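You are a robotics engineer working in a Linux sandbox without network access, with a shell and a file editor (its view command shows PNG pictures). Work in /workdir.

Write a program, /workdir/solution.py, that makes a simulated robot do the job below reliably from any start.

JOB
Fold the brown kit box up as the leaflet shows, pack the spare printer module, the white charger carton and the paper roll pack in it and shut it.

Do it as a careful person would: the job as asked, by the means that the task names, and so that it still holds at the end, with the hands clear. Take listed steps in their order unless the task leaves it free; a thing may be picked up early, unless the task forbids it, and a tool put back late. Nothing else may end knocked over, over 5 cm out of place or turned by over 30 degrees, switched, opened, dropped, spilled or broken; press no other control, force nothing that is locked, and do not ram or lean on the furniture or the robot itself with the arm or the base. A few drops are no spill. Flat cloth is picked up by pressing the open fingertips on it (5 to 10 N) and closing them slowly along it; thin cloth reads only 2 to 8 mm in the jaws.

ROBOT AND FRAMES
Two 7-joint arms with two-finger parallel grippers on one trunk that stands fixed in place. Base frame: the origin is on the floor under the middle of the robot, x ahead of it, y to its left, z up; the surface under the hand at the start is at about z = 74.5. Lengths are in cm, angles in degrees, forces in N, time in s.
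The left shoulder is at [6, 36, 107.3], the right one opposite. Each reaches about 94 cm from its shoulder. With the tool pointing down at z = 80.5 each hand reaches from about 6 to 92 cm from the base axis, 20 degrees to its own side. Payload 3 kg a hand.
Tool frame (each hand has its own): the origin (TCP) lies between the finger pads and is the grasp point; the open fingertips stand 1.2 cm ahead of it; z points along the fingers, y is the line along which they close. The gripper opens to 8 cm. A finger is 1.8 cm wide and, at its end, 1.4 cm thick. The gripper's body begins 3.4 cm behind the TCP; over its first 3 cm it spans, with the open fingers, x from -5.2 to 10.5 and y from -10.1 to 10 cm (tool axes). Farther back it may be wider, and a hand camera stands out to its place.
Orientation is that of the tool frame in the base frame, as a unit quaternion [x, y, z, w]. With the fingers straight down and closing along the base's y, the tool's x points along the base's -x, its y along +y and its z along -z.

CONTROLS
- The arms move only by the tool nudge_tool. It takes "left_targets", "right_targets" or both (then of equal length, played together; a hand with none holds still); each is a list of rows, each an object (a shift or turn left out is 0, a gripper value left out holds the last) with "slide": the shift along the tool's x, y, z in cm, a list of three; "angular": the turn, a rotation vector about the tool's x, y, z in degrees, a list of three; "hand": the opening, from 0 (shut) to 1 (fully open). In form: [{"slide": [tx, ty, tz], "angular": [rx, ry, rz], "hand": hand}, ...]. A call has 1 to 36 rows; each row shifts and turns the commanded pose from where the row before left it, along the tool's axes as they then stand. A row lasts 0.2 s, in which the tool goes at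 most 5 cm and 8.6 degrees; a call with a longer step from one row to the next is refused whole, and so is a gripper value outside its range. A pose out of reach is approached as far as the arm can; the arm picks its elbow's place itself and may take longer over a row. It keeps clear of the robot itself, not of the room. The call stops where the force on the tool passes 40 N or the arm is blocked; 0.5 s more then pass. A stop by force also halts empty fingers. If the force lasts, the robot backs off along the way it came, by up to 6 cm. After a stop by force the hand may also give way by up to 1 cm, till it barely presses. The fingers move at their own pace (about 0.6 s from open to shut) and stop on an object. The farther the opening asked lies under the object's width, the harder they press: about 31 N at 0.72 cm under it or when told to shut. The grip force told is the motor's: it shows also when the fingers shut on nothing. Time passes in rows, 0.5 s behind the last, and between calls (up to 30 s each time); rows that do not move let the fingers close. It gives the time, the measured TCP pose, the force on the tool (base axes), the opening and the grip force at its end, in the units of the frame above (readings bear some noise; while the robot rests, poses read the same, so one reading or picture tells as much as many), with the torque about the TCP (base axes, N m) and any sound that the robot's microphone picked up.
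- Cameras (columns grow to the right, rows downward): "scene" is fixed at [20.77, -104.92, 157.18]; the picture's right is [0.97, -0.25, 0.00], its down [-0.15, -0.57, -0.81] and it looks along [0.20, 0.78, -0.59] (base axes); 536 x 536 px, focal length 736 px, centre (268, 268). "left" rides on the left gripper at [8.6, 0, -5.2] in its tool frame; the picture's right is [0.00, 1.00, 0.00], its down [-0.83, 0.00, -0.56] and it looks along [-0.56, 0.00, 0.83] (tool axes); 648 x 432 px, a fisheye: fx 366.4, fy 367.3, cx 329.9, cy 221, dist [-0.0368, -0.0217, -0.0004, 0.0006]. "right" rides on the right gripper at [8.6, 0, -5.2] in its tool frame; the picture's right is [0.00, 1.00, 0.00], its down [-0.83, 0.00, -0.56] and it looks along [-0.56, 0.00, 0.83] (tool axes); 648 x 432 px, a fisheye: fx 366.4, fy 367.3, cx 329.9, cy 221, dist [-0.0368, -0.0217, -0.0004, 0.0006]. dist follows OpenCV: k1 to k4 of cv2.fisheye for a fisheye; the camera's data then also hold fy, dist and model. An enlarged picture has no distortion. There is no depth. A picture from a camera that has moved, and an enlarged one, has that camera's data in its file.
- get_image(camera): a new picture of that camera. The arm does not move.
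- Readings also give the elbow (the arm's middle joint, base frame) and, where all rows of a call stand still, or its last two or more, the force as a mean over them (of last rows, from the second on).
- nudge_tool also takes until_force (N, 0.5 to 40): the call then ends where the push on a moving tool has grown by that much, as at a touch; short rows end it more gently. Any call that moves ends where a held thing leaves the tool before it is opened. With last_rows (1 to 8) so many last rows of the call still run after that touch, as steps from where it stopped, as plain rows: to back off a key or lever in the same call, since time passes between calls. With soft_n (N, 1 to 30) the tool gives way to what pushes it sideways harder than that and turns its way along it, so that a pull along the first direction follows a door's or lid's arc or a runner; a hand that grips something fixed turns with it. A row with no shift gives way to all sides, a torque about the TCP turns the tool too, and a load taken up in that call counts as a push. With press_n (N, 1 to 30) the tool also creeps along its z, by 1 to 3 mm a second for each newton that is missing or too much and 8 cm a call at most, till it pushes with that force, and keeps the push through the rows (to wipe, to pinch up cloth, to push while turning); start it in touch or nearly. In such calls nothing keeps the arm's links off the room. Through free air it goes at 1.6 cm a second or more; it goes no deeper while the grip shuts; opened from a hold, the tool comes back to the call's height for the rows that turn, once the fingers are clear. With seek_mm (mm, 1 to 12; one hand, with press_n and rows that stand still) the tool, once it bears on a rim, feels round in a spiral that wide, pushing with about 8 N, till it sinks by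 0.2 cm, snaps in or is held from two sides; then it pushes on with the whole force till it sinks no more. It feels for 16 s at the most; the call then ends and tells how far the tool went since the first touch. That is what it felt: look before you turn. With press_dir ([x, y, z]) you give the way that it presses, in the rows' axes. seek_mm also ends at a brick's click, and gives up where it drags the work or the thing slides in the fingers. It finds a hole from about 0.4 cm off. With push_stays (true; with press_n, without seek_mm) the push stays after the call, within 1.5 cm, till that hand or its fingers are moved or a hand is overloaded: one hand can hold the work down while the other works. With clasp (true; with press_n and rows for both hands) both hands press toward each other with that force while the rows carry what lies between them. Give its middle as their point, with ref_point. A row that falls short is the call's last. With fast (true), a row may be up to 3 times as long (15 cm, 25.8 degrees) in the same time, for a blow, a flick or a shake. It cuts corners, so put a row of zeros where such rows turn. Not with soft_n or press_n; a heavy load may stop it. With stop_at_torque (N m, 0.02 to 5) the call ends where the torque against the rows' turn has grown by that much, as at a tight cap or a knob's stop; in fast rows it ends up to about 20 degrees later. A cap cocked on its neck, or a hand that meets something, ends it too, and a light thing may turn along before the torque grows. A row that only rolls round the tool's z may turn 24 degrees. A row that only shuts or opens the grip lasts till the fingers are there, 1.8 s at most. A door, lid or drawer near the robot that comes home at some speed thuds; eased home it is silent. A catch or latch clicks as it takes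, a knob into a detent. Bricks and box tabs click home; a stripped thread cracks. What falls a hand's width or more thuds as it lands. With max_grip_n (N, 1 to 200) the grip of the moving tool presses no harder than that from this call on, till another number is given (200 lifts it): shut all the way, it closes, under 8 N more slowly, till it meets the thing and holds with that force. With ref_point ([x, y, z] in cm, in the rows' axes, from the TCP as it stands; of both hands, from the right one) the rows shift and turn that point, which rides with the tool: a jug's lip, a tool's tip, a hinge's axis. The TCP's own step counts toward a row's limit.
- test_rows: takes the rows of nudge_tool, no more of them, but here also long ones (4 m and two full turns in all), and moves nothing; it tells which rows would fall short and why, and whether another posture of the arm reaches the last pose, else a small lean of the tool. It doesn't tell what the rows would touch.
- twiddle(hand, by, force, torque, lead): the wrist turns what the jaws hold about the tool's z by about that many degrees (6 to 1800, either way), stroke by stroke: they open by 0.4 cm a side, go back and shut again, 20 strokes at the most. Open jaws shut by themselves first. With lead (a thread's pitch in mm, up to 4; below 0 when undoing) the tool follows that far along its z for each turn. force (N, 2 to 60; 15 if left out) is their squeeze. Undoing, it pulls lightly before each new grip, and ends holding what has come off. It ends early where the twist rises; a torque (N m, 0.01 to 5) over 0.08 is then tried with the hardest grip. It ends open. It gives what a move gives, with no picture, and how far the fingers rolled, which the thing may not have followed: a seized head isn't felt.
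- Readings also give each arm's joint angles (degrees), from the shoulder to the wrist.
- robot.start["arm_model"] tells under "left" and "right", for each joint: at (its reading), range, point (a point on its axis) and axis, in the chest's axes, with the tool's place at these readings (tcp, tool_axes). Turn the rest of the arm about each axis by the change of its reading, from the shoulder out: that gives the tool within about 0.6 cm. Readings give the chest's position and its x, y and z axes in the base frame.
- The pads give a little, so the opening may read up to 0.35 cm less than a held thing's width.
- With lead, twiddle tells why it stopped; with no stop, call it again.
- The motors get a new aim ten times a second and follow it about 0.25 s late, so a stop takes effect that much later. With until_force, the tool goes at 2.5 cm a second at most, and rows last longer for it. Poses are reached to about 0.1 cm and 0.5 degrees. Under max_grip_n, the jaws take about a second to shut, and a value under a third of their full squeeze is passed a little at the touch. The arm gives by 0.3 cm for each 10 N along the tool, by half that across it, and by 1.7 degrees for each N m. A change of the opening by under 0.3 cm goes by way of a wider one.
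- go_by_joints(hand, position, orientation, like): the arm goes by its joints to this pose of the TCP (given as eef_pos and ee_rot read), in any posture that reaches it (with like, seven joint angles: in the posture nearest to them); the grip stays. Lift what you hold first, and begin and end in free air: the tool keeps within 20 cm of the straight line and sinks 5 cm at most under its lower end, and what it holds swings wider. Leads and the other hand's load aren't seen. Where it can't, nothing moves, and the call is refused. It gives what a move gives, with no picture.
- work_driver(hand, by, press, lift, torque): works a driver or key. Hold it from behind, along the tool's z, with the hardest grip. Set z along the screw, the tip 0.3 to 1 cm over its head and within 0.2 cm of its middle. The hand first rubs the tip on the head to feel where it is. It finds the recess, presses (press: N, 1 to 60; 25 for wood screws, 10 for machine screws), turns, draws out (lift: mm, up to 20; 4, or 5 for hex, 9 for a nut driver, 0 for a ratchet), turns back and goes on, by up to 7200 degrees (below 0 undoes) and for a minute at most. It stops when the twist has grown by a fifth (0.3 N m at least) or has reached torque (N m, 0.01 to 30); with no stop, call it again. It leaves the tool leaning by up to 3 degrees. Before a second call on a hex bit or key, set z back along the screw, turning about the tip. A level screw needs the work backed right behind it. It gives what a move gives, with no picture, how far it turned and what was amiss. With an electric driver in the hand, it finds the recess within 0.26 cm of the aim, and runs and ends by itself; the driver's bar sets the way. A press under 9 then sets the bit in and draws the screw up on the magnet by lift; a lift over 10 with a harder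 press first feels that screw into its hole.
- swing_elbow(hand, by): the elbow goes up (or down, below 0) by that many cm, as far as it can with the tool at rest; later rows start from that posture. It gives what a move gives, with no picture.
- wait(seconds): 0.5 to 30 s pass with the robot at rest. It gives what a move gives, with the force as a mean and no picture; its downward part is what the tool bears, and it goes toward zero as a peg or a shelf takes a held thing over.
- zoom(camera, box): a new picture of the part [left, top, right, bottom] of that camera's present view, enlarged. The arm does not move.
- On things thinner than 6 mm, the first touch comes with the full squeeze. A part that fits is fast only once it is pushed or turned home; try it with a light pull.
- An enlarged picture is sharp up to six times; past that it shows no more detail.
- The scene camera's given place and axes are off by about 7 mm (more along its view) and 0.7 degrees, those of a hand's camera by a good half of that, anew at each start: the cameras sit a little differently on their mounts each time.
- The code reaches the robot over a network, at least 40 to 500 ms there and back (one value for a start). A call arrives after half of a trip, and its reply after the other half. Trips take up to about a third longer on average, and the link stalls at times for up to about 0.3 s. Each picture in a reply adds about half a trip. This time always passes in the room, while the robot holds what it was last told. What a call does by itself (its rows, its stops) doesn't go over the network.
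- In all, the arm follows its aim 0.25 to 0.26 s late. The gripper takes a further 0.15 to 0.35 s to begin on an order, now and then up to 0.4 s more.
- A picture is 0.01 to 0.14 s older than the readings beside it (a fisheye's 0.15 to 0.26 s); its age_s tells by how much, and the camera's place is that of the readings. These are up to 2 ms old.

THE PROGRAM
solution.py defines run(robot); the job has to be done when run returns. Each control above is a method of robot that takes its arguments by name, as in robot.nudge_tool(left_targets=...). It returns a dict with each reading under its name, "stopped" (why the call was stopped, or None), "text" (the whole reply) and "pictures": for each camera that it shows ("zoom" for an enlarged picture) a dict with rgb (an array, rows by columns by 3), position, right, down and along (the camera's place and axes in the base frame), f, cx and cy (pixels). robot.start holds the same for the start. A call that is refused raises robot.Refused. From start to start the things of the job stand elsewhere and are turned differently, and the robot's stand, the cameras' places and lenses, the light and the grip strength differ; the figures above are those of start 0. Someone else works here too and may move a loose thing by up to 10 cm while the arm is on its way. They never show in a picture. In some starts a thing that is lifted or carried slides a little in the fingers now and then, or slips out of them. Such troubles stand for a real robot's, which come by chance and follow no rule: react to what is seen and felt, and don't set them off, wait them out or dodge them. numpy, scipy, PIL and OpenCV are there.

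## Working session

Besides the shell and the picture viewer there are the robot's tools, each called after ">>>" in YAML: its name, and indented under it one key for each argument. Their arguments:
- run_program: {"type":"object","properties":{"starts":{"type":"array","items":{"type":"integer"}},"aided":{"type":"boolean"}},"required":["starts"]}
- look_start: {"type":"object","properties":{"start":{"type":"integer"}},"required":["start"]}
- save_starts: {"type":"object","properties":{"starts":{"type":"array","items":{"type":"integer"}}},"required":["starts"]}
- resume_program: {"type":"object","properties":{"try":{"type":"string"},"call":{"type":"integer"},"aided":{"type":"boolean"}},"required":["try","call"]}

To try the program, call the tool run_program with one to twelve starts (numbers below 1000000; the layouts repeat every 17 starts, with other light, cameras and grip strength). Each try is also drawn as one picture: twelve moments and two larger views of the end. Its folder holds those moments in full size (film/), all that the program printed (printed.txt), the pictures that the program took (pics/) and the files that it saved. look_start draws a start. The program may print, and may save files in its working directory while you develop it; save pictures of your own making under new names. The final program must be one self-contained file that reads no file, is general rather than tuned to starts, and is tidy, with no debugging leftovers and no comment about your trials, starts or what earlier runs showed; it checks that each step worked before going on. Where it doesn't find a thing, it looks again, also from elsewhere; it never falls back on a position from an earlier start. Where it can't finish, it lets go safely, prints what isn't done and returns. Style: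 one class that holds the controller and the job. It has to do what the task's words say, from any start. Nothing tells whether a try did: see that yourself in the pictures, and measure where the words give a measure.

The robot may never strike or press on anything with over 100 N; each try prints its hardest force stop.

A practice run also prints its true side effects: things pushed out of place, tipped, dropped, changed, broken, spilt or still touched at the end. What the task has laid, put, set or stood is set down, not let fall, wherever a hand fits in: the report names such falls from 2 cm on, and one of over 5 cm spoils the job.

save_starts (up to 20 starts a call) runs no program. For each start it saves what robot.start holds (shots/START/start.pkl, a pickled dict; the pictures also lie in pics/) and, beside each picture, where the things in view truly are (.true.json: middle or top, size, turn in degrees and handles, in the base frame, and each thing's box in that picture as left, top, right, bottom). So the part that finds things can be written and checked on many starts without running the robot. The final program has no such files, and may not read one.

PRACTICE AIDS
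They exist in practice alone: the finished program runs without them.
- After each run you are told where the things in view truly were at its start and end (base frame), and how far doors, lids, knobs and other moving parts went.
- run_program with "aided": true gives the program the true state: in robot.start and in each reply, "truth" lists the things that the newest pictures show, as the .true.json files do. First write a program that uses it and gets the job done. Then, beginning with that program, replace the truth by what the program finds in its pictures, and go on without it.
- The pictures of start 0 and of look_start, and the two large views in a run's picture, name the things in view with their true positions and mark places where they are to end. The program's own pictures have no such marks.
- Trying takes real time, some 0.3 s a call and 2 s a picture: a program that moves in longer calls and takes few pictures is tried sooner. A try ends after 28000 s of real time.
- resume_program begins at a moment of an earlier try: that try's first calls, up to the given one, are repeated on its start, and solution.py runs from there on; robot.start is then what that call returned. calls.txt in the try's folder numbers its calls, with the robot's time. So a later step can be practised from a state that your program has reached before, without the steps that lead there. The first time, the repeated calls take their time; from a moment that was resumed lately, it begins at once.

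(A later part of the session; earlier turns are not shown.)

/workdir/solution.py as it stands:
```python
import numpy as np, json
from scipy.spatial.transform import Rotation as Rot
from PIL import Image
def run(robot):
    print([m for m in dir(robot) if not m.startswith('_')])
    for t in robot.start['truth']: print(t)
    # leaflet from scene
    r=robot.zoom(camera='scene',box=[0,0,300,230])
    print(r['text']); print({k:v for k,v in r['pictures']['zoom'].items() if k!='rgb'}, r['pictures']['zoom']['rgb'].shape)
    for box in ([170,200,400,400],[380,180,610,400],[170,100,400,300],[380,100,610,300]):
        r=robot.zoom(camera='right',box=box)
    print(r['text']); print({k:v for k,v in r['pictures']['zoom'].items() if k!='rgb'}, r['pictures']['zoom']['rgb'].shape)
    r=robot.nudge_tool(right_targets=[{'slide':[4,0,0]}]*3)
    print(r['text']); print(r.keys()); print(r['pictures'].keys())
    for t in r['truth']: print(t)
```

>>> run_program:
  starts: [0]
  aided: true

```text
start 0: the program ran to its end; ended at 3 s after 6 calls; force stops 0; side effects: none; picture: runs/002_start0/film.png
truly, at the start (base frame, cm): brown kit box middle [42.0, -9.6, 74.6], turned 175.0 degrees; spare printer module middle [67.0, 12.7, 76.1], turned 109.0 degrees; brown kit box inside top [42.0, -9.8, 74.8], turned 175.0 degrees; white charger carton middle [32.3, 21.2, 75.9], turned -143.0 degrees; paper roll pack middle [46.4, 25.8, 76.0], turned 125.0 degrees; leaflet middle [75.0, -16.0, 87.8], turned -83.0 degrees; brown kit box left back ear middle [53.3, -21.1, 74.6], turned to 0.0 degrees (shut 90.0, open 0.0); brown kit box left side middle [54.2, -10.7, 74.6], turned to 0.0 degrees (shut 90.0, open 0.0); brown kit box left lid wing middle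 [51.4, -31.3, 74.6], turned to 0.0 degrees (shut 90.0, open 0.0); brown kit box back wall middle [41.1, -20.1, 74.6], turned to -0.0 degrees (shut 90.0, open 0.0); brown kit box left front ear middle [55.1, -0.2, 74.6], turned to -0.0 degrees (shut 90.0, open 0.0); marker pen middle [81.8, 22.0, 75.4], turned 160.0 degrees; brown kit box lid middle [40.3, -30.0, 74.6], turned to 0.0 degrees (shut 90.0, open 0.0); brown kit box front wall middle [43.0, 0.8, 74.6], turned to -0.0 degrees (shut 90.0, open 0.0); brown kit box lid flap middle [39.4, -39.4, 74.6], turned to 0.0 degrees (shut 90.0, open 0.0); brown kit box wall top middle [43.2, 3.7, 74.6], turned to -0.0 degrees (shut 90.0, open 0.0)
truly, at the end (base frame, cm): brown kit box middle [42.0, -9.6, 74.6], turned 175.0 degrees; spare printer module middle [67.0, 12.7, 76.1], turned 109.0 degrees; brown kit box inside top [42.0, -9.8, 74.8], turned 175.0 degrees; white charger carton middle [32.3, 21.2, 75.9], turned -143.0 degrees; paper roll pack middle [46.4, 25.8, 76.0], turned 125.0 degrees; brown kit box left back ear middle [53.3, -21.1, 74.6], turned to 0.0 degrees (shut 90.0, open 0.0); brown kit box back wall middle [41.1, -20.1, 74.6], turned to -0.0 degrees (shut 90.0, open 0.0); brown kit box left lid wing middle [51.4, -31.3, 74.6], turned to 0.0 degrees (shut 90.0, open 0.0); brown kit box left side middle [54.2, -10.7, 74.6], turned to 0.0 degrees (shut 90.0, open 0.0); brown kit box lid middle [40.3, -30.0, 74.6], turned to 0.0 degrees (shut 90.0, open 0.0); leaflet middle [75.0, -16.0, 87.8], turned -83.0 degrees; brown kit box right back ear middle [29.0, -19.0, 74.6], turned to 0.0 degrees (shut 90.0, open 0.0); brown kit box lid flap middle [39.4, -39.4, 74.6], turned to 0.0 degrees (shut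 90.0, open 0.0); brown kit box left front ear middle [55.1, -0.2, 74.6], turned to -0.0 degrees (shut 90.0, open 0.0); brown kit box right lid wing middle [29.1, -29.3, 74.6], turned to 0.0 degrees (shut 90.0, open 0.0); marker pen middle [81.8, 22.0, 75.4], turned 160.0 degrees
truly, parts that move: brown kit box left back ear turns from 90 (shut) to 0 (open) degrees: 0 at the start, 0 to 0 on the way, 0 at the end; brown kit box left side turns from 90 (shut) to 0 (open) degrees: 0 at the start, 0 to 0 on the way, 0 at the end; brown kit box left lid wing turns from 90 (shut) to 0 (open) degrees: 0 at the start, 0 to 0 on the way, 0 at the end; brown kit box back wall turns from 90 (shut) to 0 (open) degrees: -0 at the start, -0 to -0 on the way, -0 at the end; brown kit box left front ear turns from 90 (shut) to 0 (open) degrees: -0 at the start, -0 to -0 on the way, -0 at the end; brown kit box lid turns from 90 (shut) to 0 (open) degrees: 0 at the start, 0 to 0 on the way, 0 at the end; brown kit box front wall turns from 90 (shut) to 0 (open) degrees: -0 at the start, -0 to -0 on the way, -0 at the end; brown kit box lid flap turns from 90 (shut) to 0 (open) degrees: 0 at the start, 0 to 0 on the way, 0 at the end
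top_z': [74.5, 77.7]}
{'name': 'brown kit box inside', 'top': [42.0, -9.8, 74.8], 'size': [16.6, 12.1], 'yaw': 175.0}
{'name': 'white charger carton', 'centre': [32.3, 21.2, 75.9], 'size': [7.0, 4.5, 2.8], 'yaw': -143.0, 'tilt': 0, 'foot_top_z': [74.5, 77.3]}
{'name': 'paper roll pack', 'centre': [46.4, 25.8, 76.0], 'size': [5.7, 6.0, 3.0], 'yaw': 125.0, 'tilt': 0, 'foot_top_z': [74.5, 77.5]}
{'name': 'brown kit box left back ear', 'centre': [53.3, -21.1, 74.6], 'handles': [[52.1, -23.2, 74.6]], 'moves': 'turns', 'axis': [-1.0, 0.09, 0.0], 'pivot': [53.6, -18.2, 74.6], 'now': 0.0, 'shut_open': [90.0, 0.0]}
{'name': 'brown kit box back wall', 'centre': [41.1, -20.1, 74.6], 'moves': 'turns', 'axis': [-1.0, 0.09, 0.0], 'pivot': [41.4, -17.5, 74.6], 'now': -0.0, 'shut_open': [90.0, 0.0]}
{'name': 'brown kit box left lid wing', 'centre': [51.4, -31.3, 74.6], 'handles': [[52.8, -32.6, 74.6]], 'moves': 'turns', 'axis': [-0.09, -1.0, 0.0], 'pivot': [49.4, -30.8, 74.6], 'now': 0.0, 'shut_open': [90.0, 0.0]}
{'name': 'brown kit box left side', 'centre': [54.2, -10.7, 74.6], 'moves': 'turns', 'axis': [-0.09, -1.0, 0.0], 'pivot': [51.7, -10.5, 74.6], 'now': 0.0, 'shut_open': [90.0, 0.0]}
{'name': 'brown kit box lid', 'centre': [40.3, -30.0, 74.6], 'moves': 'turns', 'axis': [-1.0, 0.09, 0.0], 'pivot': [40.9, -22.6, 74.6], 'now': 0.0, 'shut_open': [90.0, 0.0]}
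{'name': 'leaflet', 'centre': [75.0, -16.0, 87.8], 'size': [42.0, 19.3, 26.5], 'yaw': -83.0, 'tilt': 0, 'foot_top_z': [74.5, 101.0]}
{'name': 'brown kit box right back ear', 'centre': [29.0, -19.0, 74.6], 'handles': [[29.2, -21.2, 74.6]], 'moves': 'turns', 'axis': [-1.0, 0.09, 0.0], 'pivot': [29.2, -16.1, 74.6], 'now': 0.0, 'shut_open': [90.0, 0.0]}
{'name': 'brown kit box lid flap', 'centre': [39.4, -39.4, 74.6], 'handles': [[39.3, -40.8, 74.6]], 'moves': 'turns', 'axis': [-1.0, 0.09, 0.0], 'pivot': [39.6, -37.3, 74.6], 'now': 0.0, 'shut_open': [90.0, 0.0]}
{'name': 'brown kit box left front ear', 'centre': [55.1, -0.2, 74.6], 'handles': [[54.3, 2.1, 74.6]], 'moves': 'turns', 'axis': [1.0, -0.09, 0.0], 'pivot': [54.9, -3.2, 74.6], 'now': -0.0, 'shut_open': [90.0, 0.0]}
{'name': 'brown kit box right lid wing', 'centre': [29.1, -29.3, 74.6], 'handles': [[27.5, -30.4, 74.6]], 'moves': 'turns', 'axis': [0.09, 1.0, 0.0], 'pivot': [31.1, -29.2, 74.6], 'now': 0.0, 'shut_open': [90.0, 0.0]}
{'name': 'marker pen', 'centre': [81.8, 22.0, 75.4], 'size': [13.5, 2.0, 1.8], 'yaw': 160.0, 'tilt': 0, 'foot_top_z': [74.5, 76.3]}
```

```bash
cd /workdir; ls -R runs/002_start0; cat runs/002_start0/calls.txt; grep -v "^{'name" runs/002_start0/printed.txt | cut -c1-600
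```

```text
runs/002_start0:
calls.txt
film
film.png
pics
printed.txt
solution.py

runs/002_start0/film:
00_0s.png
01_0s.png
02_0s.png
03_0s.png
04_0s.png
05_0s.png
06_3s.png
07_3s.png
08_3s.png
09_3s.png
10_3s.png
11_3s.png

runs/002_start0/pics:
000_left.json
000_left.png
000_right.json
000_right.png
000_scene.json
000_scene.png
001_zoom.json
001_zoom.png
002_zoom.json
002_zoom.png
003_zoom.json
003_zoom.png
004_zoom.json
004_zoom.png
005_zoom.json
005_zoom.png
1 0.1 s zoom
2 0.4 s zoom
3 0.6 s zoom
4 0.9 s zoom
5 1.1 s zoom
6 2.5 s nudge_tool
['Refused', 'start']
1.79 times; it has an f, cx and cy of its own
{'position': array([  20.77, -104.92,  157.18]), 'right': array([ 0.9682, -0.25  ,  0.    ]), 'down': array([-0.1472, -0.5698, -0.8085]), 'along': array([ 0.2021,  0.7828, -0.5885]), 'f': 1315.6, 'cx': 478.8, 'cy': 478.8, 'age_s': 0.084} (536, 536, 3)
1.87 times; it has an f, cx and cy of its own
{'position': array([ 52.31, -20.78, 112.5 ]), 'right': array([-1.2e-03,  1.0e+00, -1.0e-04]), 'down': array([0.8272, 0.0011, 0.5619]), 'along': array([ 5.619e-01,  6.000e-04, -8.272e-01]), 'f': 686.4, 'cx': -94.9, 'cy': 383.8, 'age_s': 0.213} (648, 648, 3)
time: 2.5
left_eef_pos: [58.04, 37.58, 103.14]
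left_ee_rot: [0.0, 1.0, 0.0, -0.001]
left_force: [0.1, 0.2, -0.5]
left_moment: [0.01, 0.07, -0.04]
left_opening: 7.98
left_gripper_force: 0.1
left_joint angles: [-1.6, -2.1, -0.1, 127.2, 0.0, 54.9, -1.8]
left_elbow: [13.04, 35.94, 139.15]
right_eef_pos: [49.06, -20.8, 107.27]
right_ee_rot: [0.0, 1.0, 0.0, 0.002]
right_force: [0.3, 0.5, 0.3]
right_moment: [0.03, -0.01, -0.01]
right_opening: 8.0
right_gripper_force: 0.1
right_joint angles: [12.2, -15.8, 6.9, 135.6, 2.1, 59.9, 17.8]
right_elbow: [4.98, -35.09, 139.85]
right joints allow a turn about the tool's z of: [100.0, -230.0]
chest position: [0.02, 0.02, 107.29]
chest axes: [[1.0, 0.0, -0.0002], [0.0, 1.0, 0.0], [0.0002, 0.0, 1.0]]
dict_keys(['stopped', 'text', 'time', 'left_eef_pos', 'left_ee_rot', 'left_force', 'left_moment', 'left_opening', 'left_gripper_force', 'left_joint angles', 'left_elbow', 'right_eef_pos', 'right_ee_rot', 'right_force', 'right_moment', 'right_opening', 'right_gripper_force', 'right_joint angles', 'right_elbow', "right joints allow a turn about the tool's z of", 'chest position', 'chest axes', 'truth', 'pictures'])
dict_keys([])
```

```bash
cd /workdir; cat > base.py <<'EOF'
import numpy as np, json, cv2
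from scipy.spatial.transform import Rotation as Rot
def unit(v):
    v=np.asarray(v,float); return v/np.linalg.norm(v)
def frame(z,x):
    z=unit(z); x=np.asarray(x,float); x=unit(x-z*(x@z)); return np.column_stack([x,np.cross(z,x),z])
class Ctl:
    def __init__(s,robot):
        s.robot=robot; s.r=robot.start
    def pose(s,h):
        return np.array(s.r[h+'_eef_pos'],float), Rot.from_quat(s.r[h+'_ee_rot']).as_matrix()
    def rows(s,p,R,way,step=4.0,turn=8.0):
        out=[]
        for w in way:
            q,Q=np.array(w[0],float),w[1]
            rv=Rot.from_matrix(R.T@Q).as_rotvec(degrees=True)
            n=max(1,int(np.ceil(max(np.linalg.norm(q-p)/step,np.linalg.norm(rv)/turn))))
            for i in range(n):
                row={'slide':list(R.T@(q-p)/(n-i)),'angular':list(rv/n)}
                if len(w)>2 and w[2] is not None: row['hand']=w[2]
                out.append(row)
                p=p+(q-p)/(n-i); R=R@Rot.from_rotvec(rv/n,degrees=True).as_matrix()
        return out
    def move(s,step=4.0,turn=8.0,left=None,right=None,**kw):
        rows={h:s.rows(*s.pose(h),w,step,turn) for h,w in (('left',left),('right',right)) if w}
        n=max(len(v) for v in rows.values())
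        for v in rows.values(): v+=[{'slide':[0,0,0]}]*(n-len(v))
        for i in range(0,n,36):
            s.r=s.robot.nudge_tool(**{h+'_targets':v[i:i+36] for h,v in rows.items()},**kw)
            if s.r['stopped']: print('stopped',s.r['stopped']); break
        return s.r
    def cam_pose(s,pos,at,down):
        along=unit(np.array(at)-pos); d=np.array(down,float); d=unit(d-along*(d@along))
        C=np.column_stack([np.cross(d,along),d,along])
        T=np.column_stack([[0,1,0],[-.8272,0,-.562],[-.562,0,.8272]])
        R=Rot.from_matrix(C@T.T).as_matrix()
        return np.array(pos)-R@[8.6,0,-5.2],R
EOF
cat > main.py <<'EOF'
def run(robot):
    c=Ctl(robot)
    p,R=c.cam_pose(np.array([50,-19,112.]),[73,-16,88],[1,0,1])
    print(p,R)
    c.move(right=[(p,R)])
    r=robot.get_image(camera='right')
    for j in range(3):
      for i in range(3):
        robot.zoom(camera='right',box=[100+i*145,60+j*100,100+i*145+160,60+j*100+130])
    c.move(right=[([50,-12,110],frame([0,0,-1],[-1,0,0]))])
    p,R=c.cam_pose(np.array([41,-15,118.]),[41,-15,74],[1,0,0])
    c.move(right=[(p,R)])
    r=robot.get_image(camera='right')
    r=robot.get_image(camera='scene')
    print(r['text'])
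EOF
cat base.py main.py > solution.py
```

```text
(no output)
```

>>> run_program:
  starts: [0]

```text
start 0: the program ran to its end; ended at 7 s after 15 calls; force stops 0; side effects: none; picture: runs/003_start0/film.png
truly, at the start (base frame, cm): brown kit box middle [42.0, -9.6, 74.6], turned 175.0 degrees; spare printer module middle [67.0, 12.7, 76.1], turned 109.0 degrees; brown kit box inside top [42.0, -9.8, 74.8], turned 175.0 degrees; white charger carton middle [32.3, 21.2, 75.9], turned -143.0 degrees; paper roll pack middle [46.4, 25.8, 76.0], turned 125.0 degrees; leaflet middle [75.0, -16.0, 87.8], turned -83.0 degrees; brown kit box left back ear middle [53.3, -21.1, 74.6], turned to 0.0 degrees (shut 90.0, open 0.0); brown kit box left side middle [54.2, -10.7, 74.6], turned to 0.0 degrees (shut 90.0, open 0.0); brown kit box left lid wing middle [51.4, -31.3, 74.6], turned to 0.0 degrees (shut 90.0, open 0.0); brown kit box back wall middle [41.1, -20.1, 74.6], turned to -0.0 degrees (shut 90.0, open 0.0); brown kit box left front ear middle [55.1, -0.2, 74.6], turned to -0.0 degrees (shut 90.0, open 0.0); marker pen middle [81.8, 22.0, 75.4], turned 160.0 degrees; brown kit box lid middle [40.3, -30.0, 74.6], turned to 0.0 degrees (shut 90.0, open 0.0); brown kit box front wall middle [43.0, 0.8, 74.6], turned to -0.0 degrees (shut 90.0, open 0.0); brown kit box lid flap middle [39.4, -39.4, 74.6], turned to 0.0 degrees (shut 90.0, open 0.0); brown kit box wall top middle [43.2, 3.7, 74.6], turned to -0.0 degrees (shut 90.0, open 0.0)
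truly, at the end (base frame, cm): brown kit box middle [42.0, -9.6, 74.6], turned 175.0 degrees; spare printer module middle [67.0, 12.7, 76.1], turned 109.0 degrees; brown kit box inside top [42.0, -9.8, 74.8], turned 175.0 degrees; white charger carton middle [32.3, 21.2, 75.9], turned -143.0 degrees; paper roll pack middle [46.4, 25.8, 76.0], turned 125.0 degrees; brown kit box back wall middle [41.1, -20.1, 74.6], turned to -0.0 degrees (shut 90.0, open 0.0); brown kit box left side middle [54.2, -10.7, 74.6], turned to 0.0 degrees (shut 90.0, open 0.0); brown kit box left back ear middle [53.3, -21.1, 74.6], turned to 0.0 degrees (shut 90.0, open 0.0); brown kit box lid middle [40.3, -30.0, 74.6], turned to 0.0 degrees (shut 90.0, open 0.0); brown kit box front wall middle [43.0, 0.8, 74.6], turned to -0.0 degrees (shut 90.0, open 0.0); brown kit box right side middle [29.9, -8.6, 74.6], turned to 0.0 degrees (shut 90.0, open 0.0); brown kit box right back ear middle [29.0, -19.0, 74.6], turned to 0.0 degrees (shut 90.0, open 0.0); brown kit box left lid wing middle [51.4, -31.3, 74.6], turned to 0.0 degrees (shut 90.0, open 0.0); brown kit box left front ear middle [55.1, -0.2, 74.6], turned to -0.0 degrees (shut 90.0, open 0.0); leaflet middle [75.0, -16.0, 87.8], turned -83.0 degrees; brown kit box wall top middle [43.2, 3.7, 74.6], turned to -0.0 degrees (shut 90.0, open 0.0)
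truly, parts that move: brown kit box left back ear turns from 90 (shut) to 0 (open) degrees: 0 at the start, 0 to 0 on the way, 0 at the end; brown kit box left side turns from 90 (shut) to 0 (open) degrees: 0 at the start, 0 to 0 on the way, 0 at the end; brown kit box left lid wing turns from 90 (shut) to 0 (open) degrees: 0 at the start, 0 to 0 on the way, 0 at the end; brown kit box back wall turns from 90 (shut) to 0 (open) degrees: -0 at the start, -0 to -0 on the way, -0 at the end; brown kit box left front ear turns from 90 (shut) to 0 (open) degrees: -0 at the start, -0 to -0 on the way, -0 at the end; brown kit box lid turns from 90 (shut) to 0 (open) degrees: 0 at the start, 0 to 0 on the way, 0 at the end; brown kit box front wall turns from 90 (shut) to 0 (open) degrees: -0 at the start, -0 to -0 on the way, -0 at the end; brown kit box lid flap turns from 90 (shut) to 0 (open) degrees: 0 at the start, 0 to 0 on the way, 0 at the end
[ 59.31996385 -18.17100867 108.33243305] [[-0.98435493 -0.06357131  0.16432913]
 [-0.05208721  0.99595049  0.07327718]
 [-0.168322    0.06357131 -0.98368003]]
taken
```

```bash
cd /workdir; ls runs/003_start0/pics/*.png; python3 -c "
import cv2, numpy as np,glob
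f=sorted(glob.glob('runs/003_start0/pics/*zoom.png'))
ims=[cv2.resize(cv2.imread(x),(560,560)) for x in f]
cv2.imwrite('pics/leaf.png',np.vstack([np.hstack(ims[r*3:r*3+3]) for r in range(3)]))
"
```

```text
runs/003_start0/pics/000_left.png
runs/003_start0/pics/000_right.png
runs/003_start0/pics/000_scene.png
runs/003_start0/pics/002_right.png
runs/003_start0/pics/003_zoom.png
runs/003_start0/pics/004_zoom.png
runs/003_start0/pics/005_zoom.png
runs/003_start0/pics/006_zoom.png
runs/003_start0/pics/007_zoom.png
runs/003_start0/pics/008_zoom.png
runs/003_start0/pics/009_zoom.png
runs/003_start0/pics/010_zoom.png
runs/003_start0/pics/011_zoom.png
runs/003_start0/pics/015_right.png
runs/003_start0/pics/016_scene.png
```

View /workdir/pics/leaf.png

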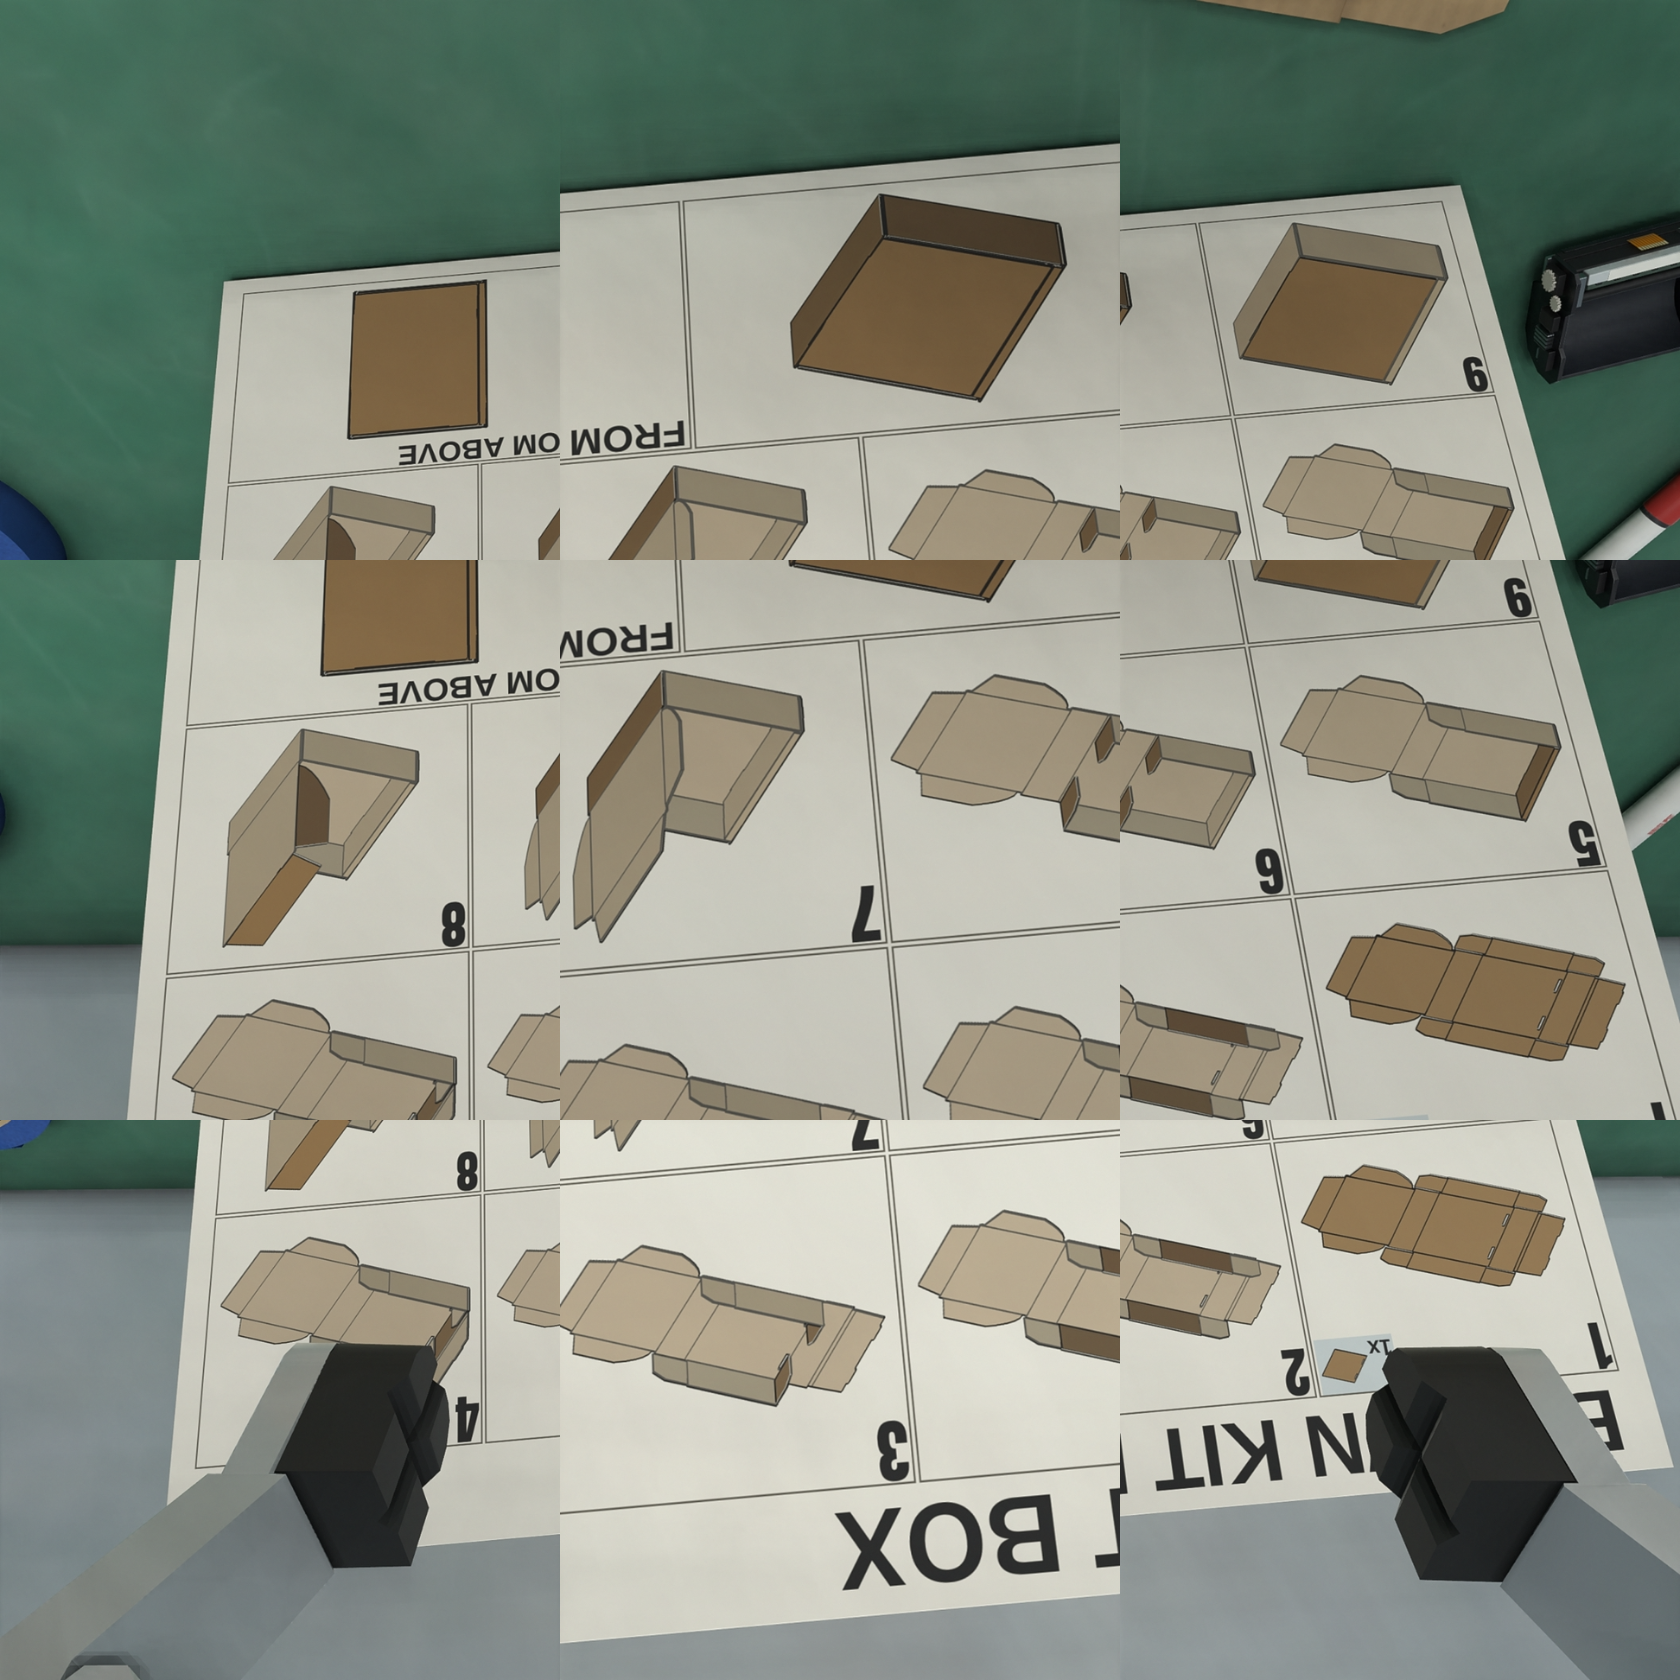

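View /workdir/runs/003_start0/pics/015_right.png

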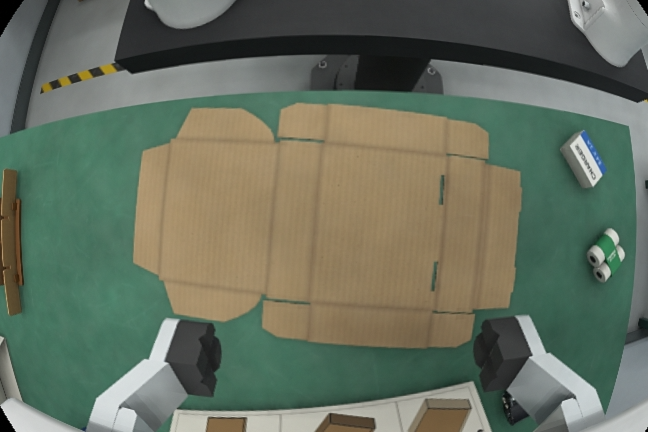

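```bash
cd /workdir; cat > main.py <<'EOF'
def run(robot):
    c=Ctl(robot)
    for y in (4,-10,-24,-36):
        p,R=c.cam_pose(np.array([42.+(y+10)*.087,y,102.]),[42.+(y+10)*.087+0.01,y,74],[1,0,0])
        c.move(right=[(p,R)])
        r=robot.zoom(camera='right',box=[330-210,221-210,330+210,221+210])
        print(json.dumps(r.get('truth')))
    p,R=c.cam_pose(np.array([43.,0,90.]),[43.01,0,74],[1,0,0])
    c.move(right=[(p,R)])
    r=robot.zoom(camera='right',box=[330-210,221-210,330+210,221+210])
    print(json.dumps(r.get('truth')))
    p,R=c.cam_pose(np.array([58.,10,90.]),[43.01,0,74],[0,0,-1])
    c.move(right=[([50,-20,100],frame([0,0,-1],[-1,0,0]))])
    r=robot.get_image(camera='scene')
    print(json.dumps(r.get('truth')))
EOF
cat base.py main.py > solution.py
```

```text
(no output)
```

>>> run_program:
  starts: [0]
  aided: true

```text
start 0: the program ran to its end; ended at 13 s after 12 calls; force stops 0; side effects: none; picture: runs/004_start0/film.png
truly, at the start (base frame, cm): brown kit box middle [42.0, -9.6, 74.6], turned 175.0 degrees; spare printer module middle [67.0, 12.7, 76.1], turned 109.0 degrees; brown kit box inside top [42.0, -9.8, 74.8], turned 175.0 degrees; white charger carton middle [32.3, 21.2, 75.9], turned -143.0 degrees; paper roll pack middle [46.4, 25.8, 76.0], turned 125.0 degrees; leaflet middle [75.0, -16.0, 87.8], turned -83.0 degrees; brown kit box left back ear middle [53.3, -21.1, 74.6], turned to 0.0 degrees (shut 90.0, open 0.0); brown kit box left side middle [54.2, -10.7, 74.6], turned to 0.0 degrees (shut 90.0, open 0.0); brown kit box left lid wing middle [51.4, -31.3, 74.6], turned to 0.0 degrees (shut 90.0, open 0.0); brown kit box back wall middle [41.1, -20.1, 74.6], turned to -0.0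 degrees (shut 90.0, open 0.0); brown kit box left front ear middle [55.1, -0.2, 74.6], turned to -0.0 degrees (shut 90.0, open 0.0); marker pen middle [81.8, 22.0, 75.4], turned 160.0 degrees; brown kit box lid middle [40.3, -30.0, 74.6], turned to 0.0 degrees (shut 90.0, open 0.0); brown kit box front wall middle [43.0, 0.8, 74.6], turned to -0.0 degrees (shut 90.0, open 0.0); brown kit box lid flap middle [39.4, -39.4, 74.6], turned to 0.0 degrees (shut 90.0, open 0.0); brown kit box wall top middle [43.2, 3.7, 74.6], turned to -0.0 degrees (shut 90.0, open 0.0)
truly, at the end (base frame, cm): brown kit box middle [42.0, -9.6, 74.6], turned 175.0 degrees; spare printer module middle [67.0, 12.7, 76.1], turned 109.0 degrees; brown kit box inside top [42.0, -9.8, 74.8], turned 175.0 degrees; white charger carton middle [32.3, 21.2, 75.9], turned -143.0 degrees; paper roll pack middle [46.4, 25.8, 76.0], turned 125.0 degrees; brown kit box left back ear middle [53.3, -21.1, 74.6], turned to 0.0 degrees (shut 90.0, open 0.0); brown kit box back wall middle [41.1, -20.1, 74.6], turned to -0.0 degrees (shut 90.0, open 0.0); brown kit box left side middle [54.2, -10.7, 74.6], turned to 0.0 degrees (shut 90.0, open 0.0); brown kit box left lid wing middle [51.4, -31.3, 74.6], turned to 0.0 degrees (shut 90.0, open 0.0); brown kit box lid middle [40.3, -30.0, 74.6], turned to 0.0 degrees (shut 90.0, open 0.0); leaflet middle [75.0, -16.0, 87.8], turned -83.0 degrees; brown kit box left front ear middle [55.1, -0.2, 74.6], turned to -0.0 degrees (shut 90.0, open 0.0); brown kit box right back ear middle [29.0, -19.0, 74.6], turned to 0.0 degrees (shut 90.0, open 0.0); brown kit box lid flap middle [39.4, -39.4, 74.6], turned to 0.0 degrees (shut 90.0, open 0.0); brown kit box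 front wall middle [43.0, 0.8, 74.6], turned to -0.0 degrees (shut 90.0, open 0.0); brown kit box right lid wing middle [29.1, -29.3, 74.6], turned to 0.0 degrees (shut 90.0, open 0.0)
truly, parts that move: brown kit box left back ear turns from 90 (shut) to 0 (open) degrees: 0 at the start, 0 to 0 on the way, 0 at the end; brown kit box left side turns from 90 (shut) to 0 (open) degrees: 0 at the start, 0 to 0 on the way, 0 at the end; brown kit box left lid wing turns from 90 (shut) to 0 (open) degrees: 0 at the start, 0 to 0 on the way, 0 at the end; brown kit box back wall turns from 90 (shut) to 0 (open) degrees: -0 at the start, -0 to -0 on the way, -0 at the end; brown kit box left front ear turns from 90 (shut) to 0 (open) degrees: -0 at the start, -0 to -0 on the way, -0 at the end; brown kit box lid turns from 90 (shut) to 0 (open) degrees: 0 at the start, 0 to 0 on the way, 0 at the end; brown kit box front wall turns from 90 (shut) to 0 (open) degrees: -0 at the start, -0 to -0 on the way, -0 at the end; brown kit box lid flap turns from 90 (shut) to 0 (open) degrees: 0 at the start, 0 to 0 on the way, 0 at the end
 [42.0, -9.8, 74.8], "size": [16.6, 12.1], "yaw": 175.0}, {"name": "white charger carton", "centre": [32.3, 21.2, 75.9], "size": [7.0, 4.5, 2.8], "yaw": -143.0, "tilt": 0, "foot_top_z": [74.5, 77.3]}, {"name": "paper roll pack", "centre": [46.4, 25.8, 76.0], "size": [5.7, 6.0, 3.0], "yaw": 125.0, "tilt": 0, "foot_top_z": [74.5, 77.5]}, {"name": "brown kit box left back ear", "centre": [53.3, -21.1, 74.6], "handles": [[52.1, -23.2, 74.6]], "moves": "turns", "axis": [-1.0, 0.09, 0.0], "pivot": [53.6, -18.2, 74.6], "now": 0.0, "shut_open": [90.0, 0.0]}, {"name": "brown kit box back wall", "centre": [41.1, -20.1, 74.6], "moves": "turns", "axis": [-1.0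, 0.09, 0.0], "pivot": [41.4, -17.5, 74.6], "now": -0.0, "shut_open": [90.0, 0.0]}, {"name": "brown kit box left side", "centre": [54.2, -10.7, 74.6], "moves": "turns", "axis": [-0.09, -1.0, 0.0], "pivot": [51.7, -10.5, 74.6], "now": 0.0, "shut_open": [90.0, 0.0]}, {"name": "brown kit box left lid wing", "centre": [51.4, -31.3, 74.6], "handles": [[52.8, -32.6, 74.6]], "moves": "turns", "axis": [-0.09, -1.0, 0.0], "pivot": [49.4, -30.8, 74.6], "now": 0.0, "shut_open": [90.0, 0.0]}, {"name": "brown kit box lid", "centre": [40.3, -30.0, 74.6], "moves": "turns", "axis": [-1.0, 0.09, 0.0], "pivot": [40.9, -22.6, 74.6], "now": 0.0, "shut_open": [90.0, 0.0]}, {"name": "leaflet", "centre": [75.0, -16.0, 87.8], "size": [42.0, 19.3, 26.5], "yaw": -83.0, "tilt": 0, "foot_top_z": [74.5, 101.0]}, {"name": "brown kit box left front ear", "centre": [55.1, -0.2, 74.6], "handles": [[54.3, 2.1, 74.6]], "moves": "turns", "axis": [1.0, -0.09, 0.0], "pivot": [54.9, -3.2, 74.6], "now": -0.0, "shut_open": [90.0, 0.0]}, {"name": "brown kit box right back ear", "centre": [29.0, -19.0, 74.6], "handles": [[29.2, -21.2, 74.6]], "moves": "turns", "axis": [-1.0, 0.09, 0.0], "pivot": [29.2, -16.1, 74.6], "now": 0.0, "shut_open": [90.0, 0.0]}, {"name": "brown kit box lid flap", "centre": [39.4, -39.4, 74.6], "handles": [[39.3, -40.8, 74.6]], "moves": "turns", "axis": [-1.0, 0.09, 0.0], "pivot": [39.6, -37.3, 74.6], "now": 0.0, "shut_open": [90.0, 0.0]}, {"name": "brown kit box front wall", "centre": [43.0, 0.8, 74.6], "moves": "turns", "axis": [1.0, -0.09, 0.0], "pivot": [42.7, -1.8, 74.6], "now": -0.0, "shut_open": [90.0, 0.0]}, {"name": "brown kit box right lid wing", "centre": [29.1, -29.3, 74.6], "handles": [[27.5, -30.4, 74.6]], "moves": "turns", "axis": [0.09, 1.0, 0.0], "pivot": [31.1, -29.2, 74.6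], "now": 0.0, "shut_open": [90.0, 0.0]}]
```

```bash
cd /workdir; cat > ortho.py <<'EOF'
import numpy as np, cv2, json, glob, sys
def project(c,P):
    d=P-np.array(c['position']); x=d@np.array(c['right']); y=d@np.array(c['down']); z=d@np.array(c['along'])
    if c.get('model')=='fisheye':
        r=np.hypot(x,y); t=np.arctan2(r,z); k=c['dist']; td=t*(1+k[0]*t**2+k[1]*t**4+k[2]*t**6+k[3]*t**8)
        s=td/np.maximum(r,1e-9); return c['cx']+c['f']*x*s, c['cy']+c['fy']*y*s
    return c['cx']+c['f']*x/z, c['cy']+c['f']*y/z
def ortho(f,o,yaw,xr,yr,s,z=74.8):
    c=json.load(open(f[:-4]+'.json')); im=cv2.imread(f)
    X,Y=np.meshgrid(np.arange(xr[0],xr[1],1/s),np.arange(yr[1],yr[0],-1/s))
    a=np.radians(yaw); P=np.stack([o[0]+X*np.cos(a)-Y*np.sin(a),o[1]+X*np.sin(a)+Y*np.cos(a),X*0+z],-1)
    u,v=project(c,P)
    return cv2.remap(im,(u-.5).astype('f4'),(v-.5).astype('f4'),cv2.INTER_CUBIC)
def grid(im,xr,yr,s):
    for x in range(int(np.ceil(xr[0])),int(xr[1])+1):
        u=int(round((x-xr[0])*s)); cv2.line(im,(u,0),(u,8),(255,255,255),1); cv2.putText(im,str(x),(u-8,22),0,.4,(255,255,255),1)
        for y in range(int(np.ceil(yr[0])),int(yr[1])+1):
            v=int(round((yr[1]-y)*s)); cv2.circle(im,(u,v),1,(255,0,0),-1)
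    for y in range(int(np.ceil(yr[0])),int(yr[1])+1):
        v=int(round((yr[1]-y)*s)); cv2.putText(im,str(y),(2,v+4),0,.4,(255,255,255),1)
    return im
EOF
python3 - <<'EOF'
import json,numpy as np,glob,cv2
from ortho import *
T={}
for l in open('runs/004_start0/printed.txt'):
    if l.startswith('[{'):
        for t in json.loads(l): T[t['name']]=t
a=np.radians(-5); R=np.array([[np.cos(a),np.sin(a)],[-np.sin(a),np.cos(a)]])
for n,t in sorted(T.items()):
    if 'pivot' in t:
        f=lambda p:np.round(R@(np.array(p[:2])-[42,-9.6]),2)
        print(n,'c',f(t['centre']),'piv',f(t['pivot']),[f(h) for h in t.get('handles',[])],t['axis'],t['shut_open'])
fs=sorted(glob.glob('runs/004_start0/pics/*zoom.png'));print(fs)
s=40
parts=[]
for f,yr in zip(fs,[(7,21),(-7,7),(-20,-7),(-34,-20)]):
    parts.append(ortho(f,(42,-9.6),-5,(-17,17),yr,s))
im=grid(np.vstack(parts),(-17,17),(-34,21),s)
cv2.imwrite('pics/o1.png',im[:1150]);cv2.imwrite('pics/o2.png',im[1050:])
EOF
```

```text
brown kit box back wall c [  0.02 -10.54] piv [ 0.09 -7.92] [] [-1.0, 0.09, 0.0] [90.0, 0.0]
brown kit box front wall c [ 0.09 10.45] piv [0.02 7.83] [] [1.0, -0.09, 0.0] [90.0, 0.0]
brown kit box inner wall c [ 0.09 16.17] piv [1.000e-02 1.365e+01] [array([ 0.04, 17.87])] [1.0, -0.09, 0.0] [90.0, 0.0]
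brown kit box left back ear c [ 12.26 -10.47] piv [12.31 -7.56] [array([ 11.25, -12.67])] [-1.0, 0.09, 0.0] [90.0, 0.0]
brown kit box left front ear c [12.23 10.51] piv [12.29  7.5 ] [array([11.23, 12.73])] [1.0, -0.09, 0.0] [90.0, 0.0]
brown kit box left lid wing c [ 11.26 -20.8 ] piv [  9.22 -20.47] [array([ 12.76, -21.97])] [-0.09, -1.0, 0.0] [90.0, 0.0]
brown kit box left side c [12.25 -0.03] piv [ 9.74 -0.05] [] [-0.09, -1.0, 0.0] [90.0, 0.0]
brown kit box lid c [  0.08 -20.47] piv [  0.04 -13.05] [] [-1.0, 0.09, 0.0] [90.0, 0.0]
brown kit box lid flap c [ 1.000e-02 -2.991e+01] piv [ 2.00e-02 -2.78e+01] [array([ 3.000e-02, -3.132e+01])] [-1.0, 0.09, 0.0] [90.0, 0.0]
brown kit box right back ear c [-12.13 -10.5 ] piv [-12.18  -7.59] [array([-11.74, -12.67])] [-1.0, 0.09, 0.0] [90.0, 0.0]
brown kit box right front ear c [-12.16  10.48] piv [-12.21   7.56] [array([-11.75,  12.72])] [1.0, -0.09, 0.0] [90.0, 0.0]
brown kit box right lid wing c [-11.13 -20.75] piv [ -9.15 -20.48] [array([-12.63, -21.98])] [0.09, 1.0, 0.0] [90.0, 0.0]
brown kit box right side c [-12.14  -0.06] piv [-9.63 -0.04] [] [0.09, 1.0, 0.0] [90.0, 0.0]
brown kit box wall top c [ 0.04 13.35] piv [ 0.07 12.96] [] [1.0, -0.09, 0.0] [90.0, 0.0]
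['runs/004_start0/pics/002_zoom.png', 'runs/004_start0/pics/004_zoom.png', 'runs/004_start0/pics/007_zoom.png', 'runs/004_start0/pics/009_zoom.png', 'runs/004_start0/pics/011_zoom.png']
```

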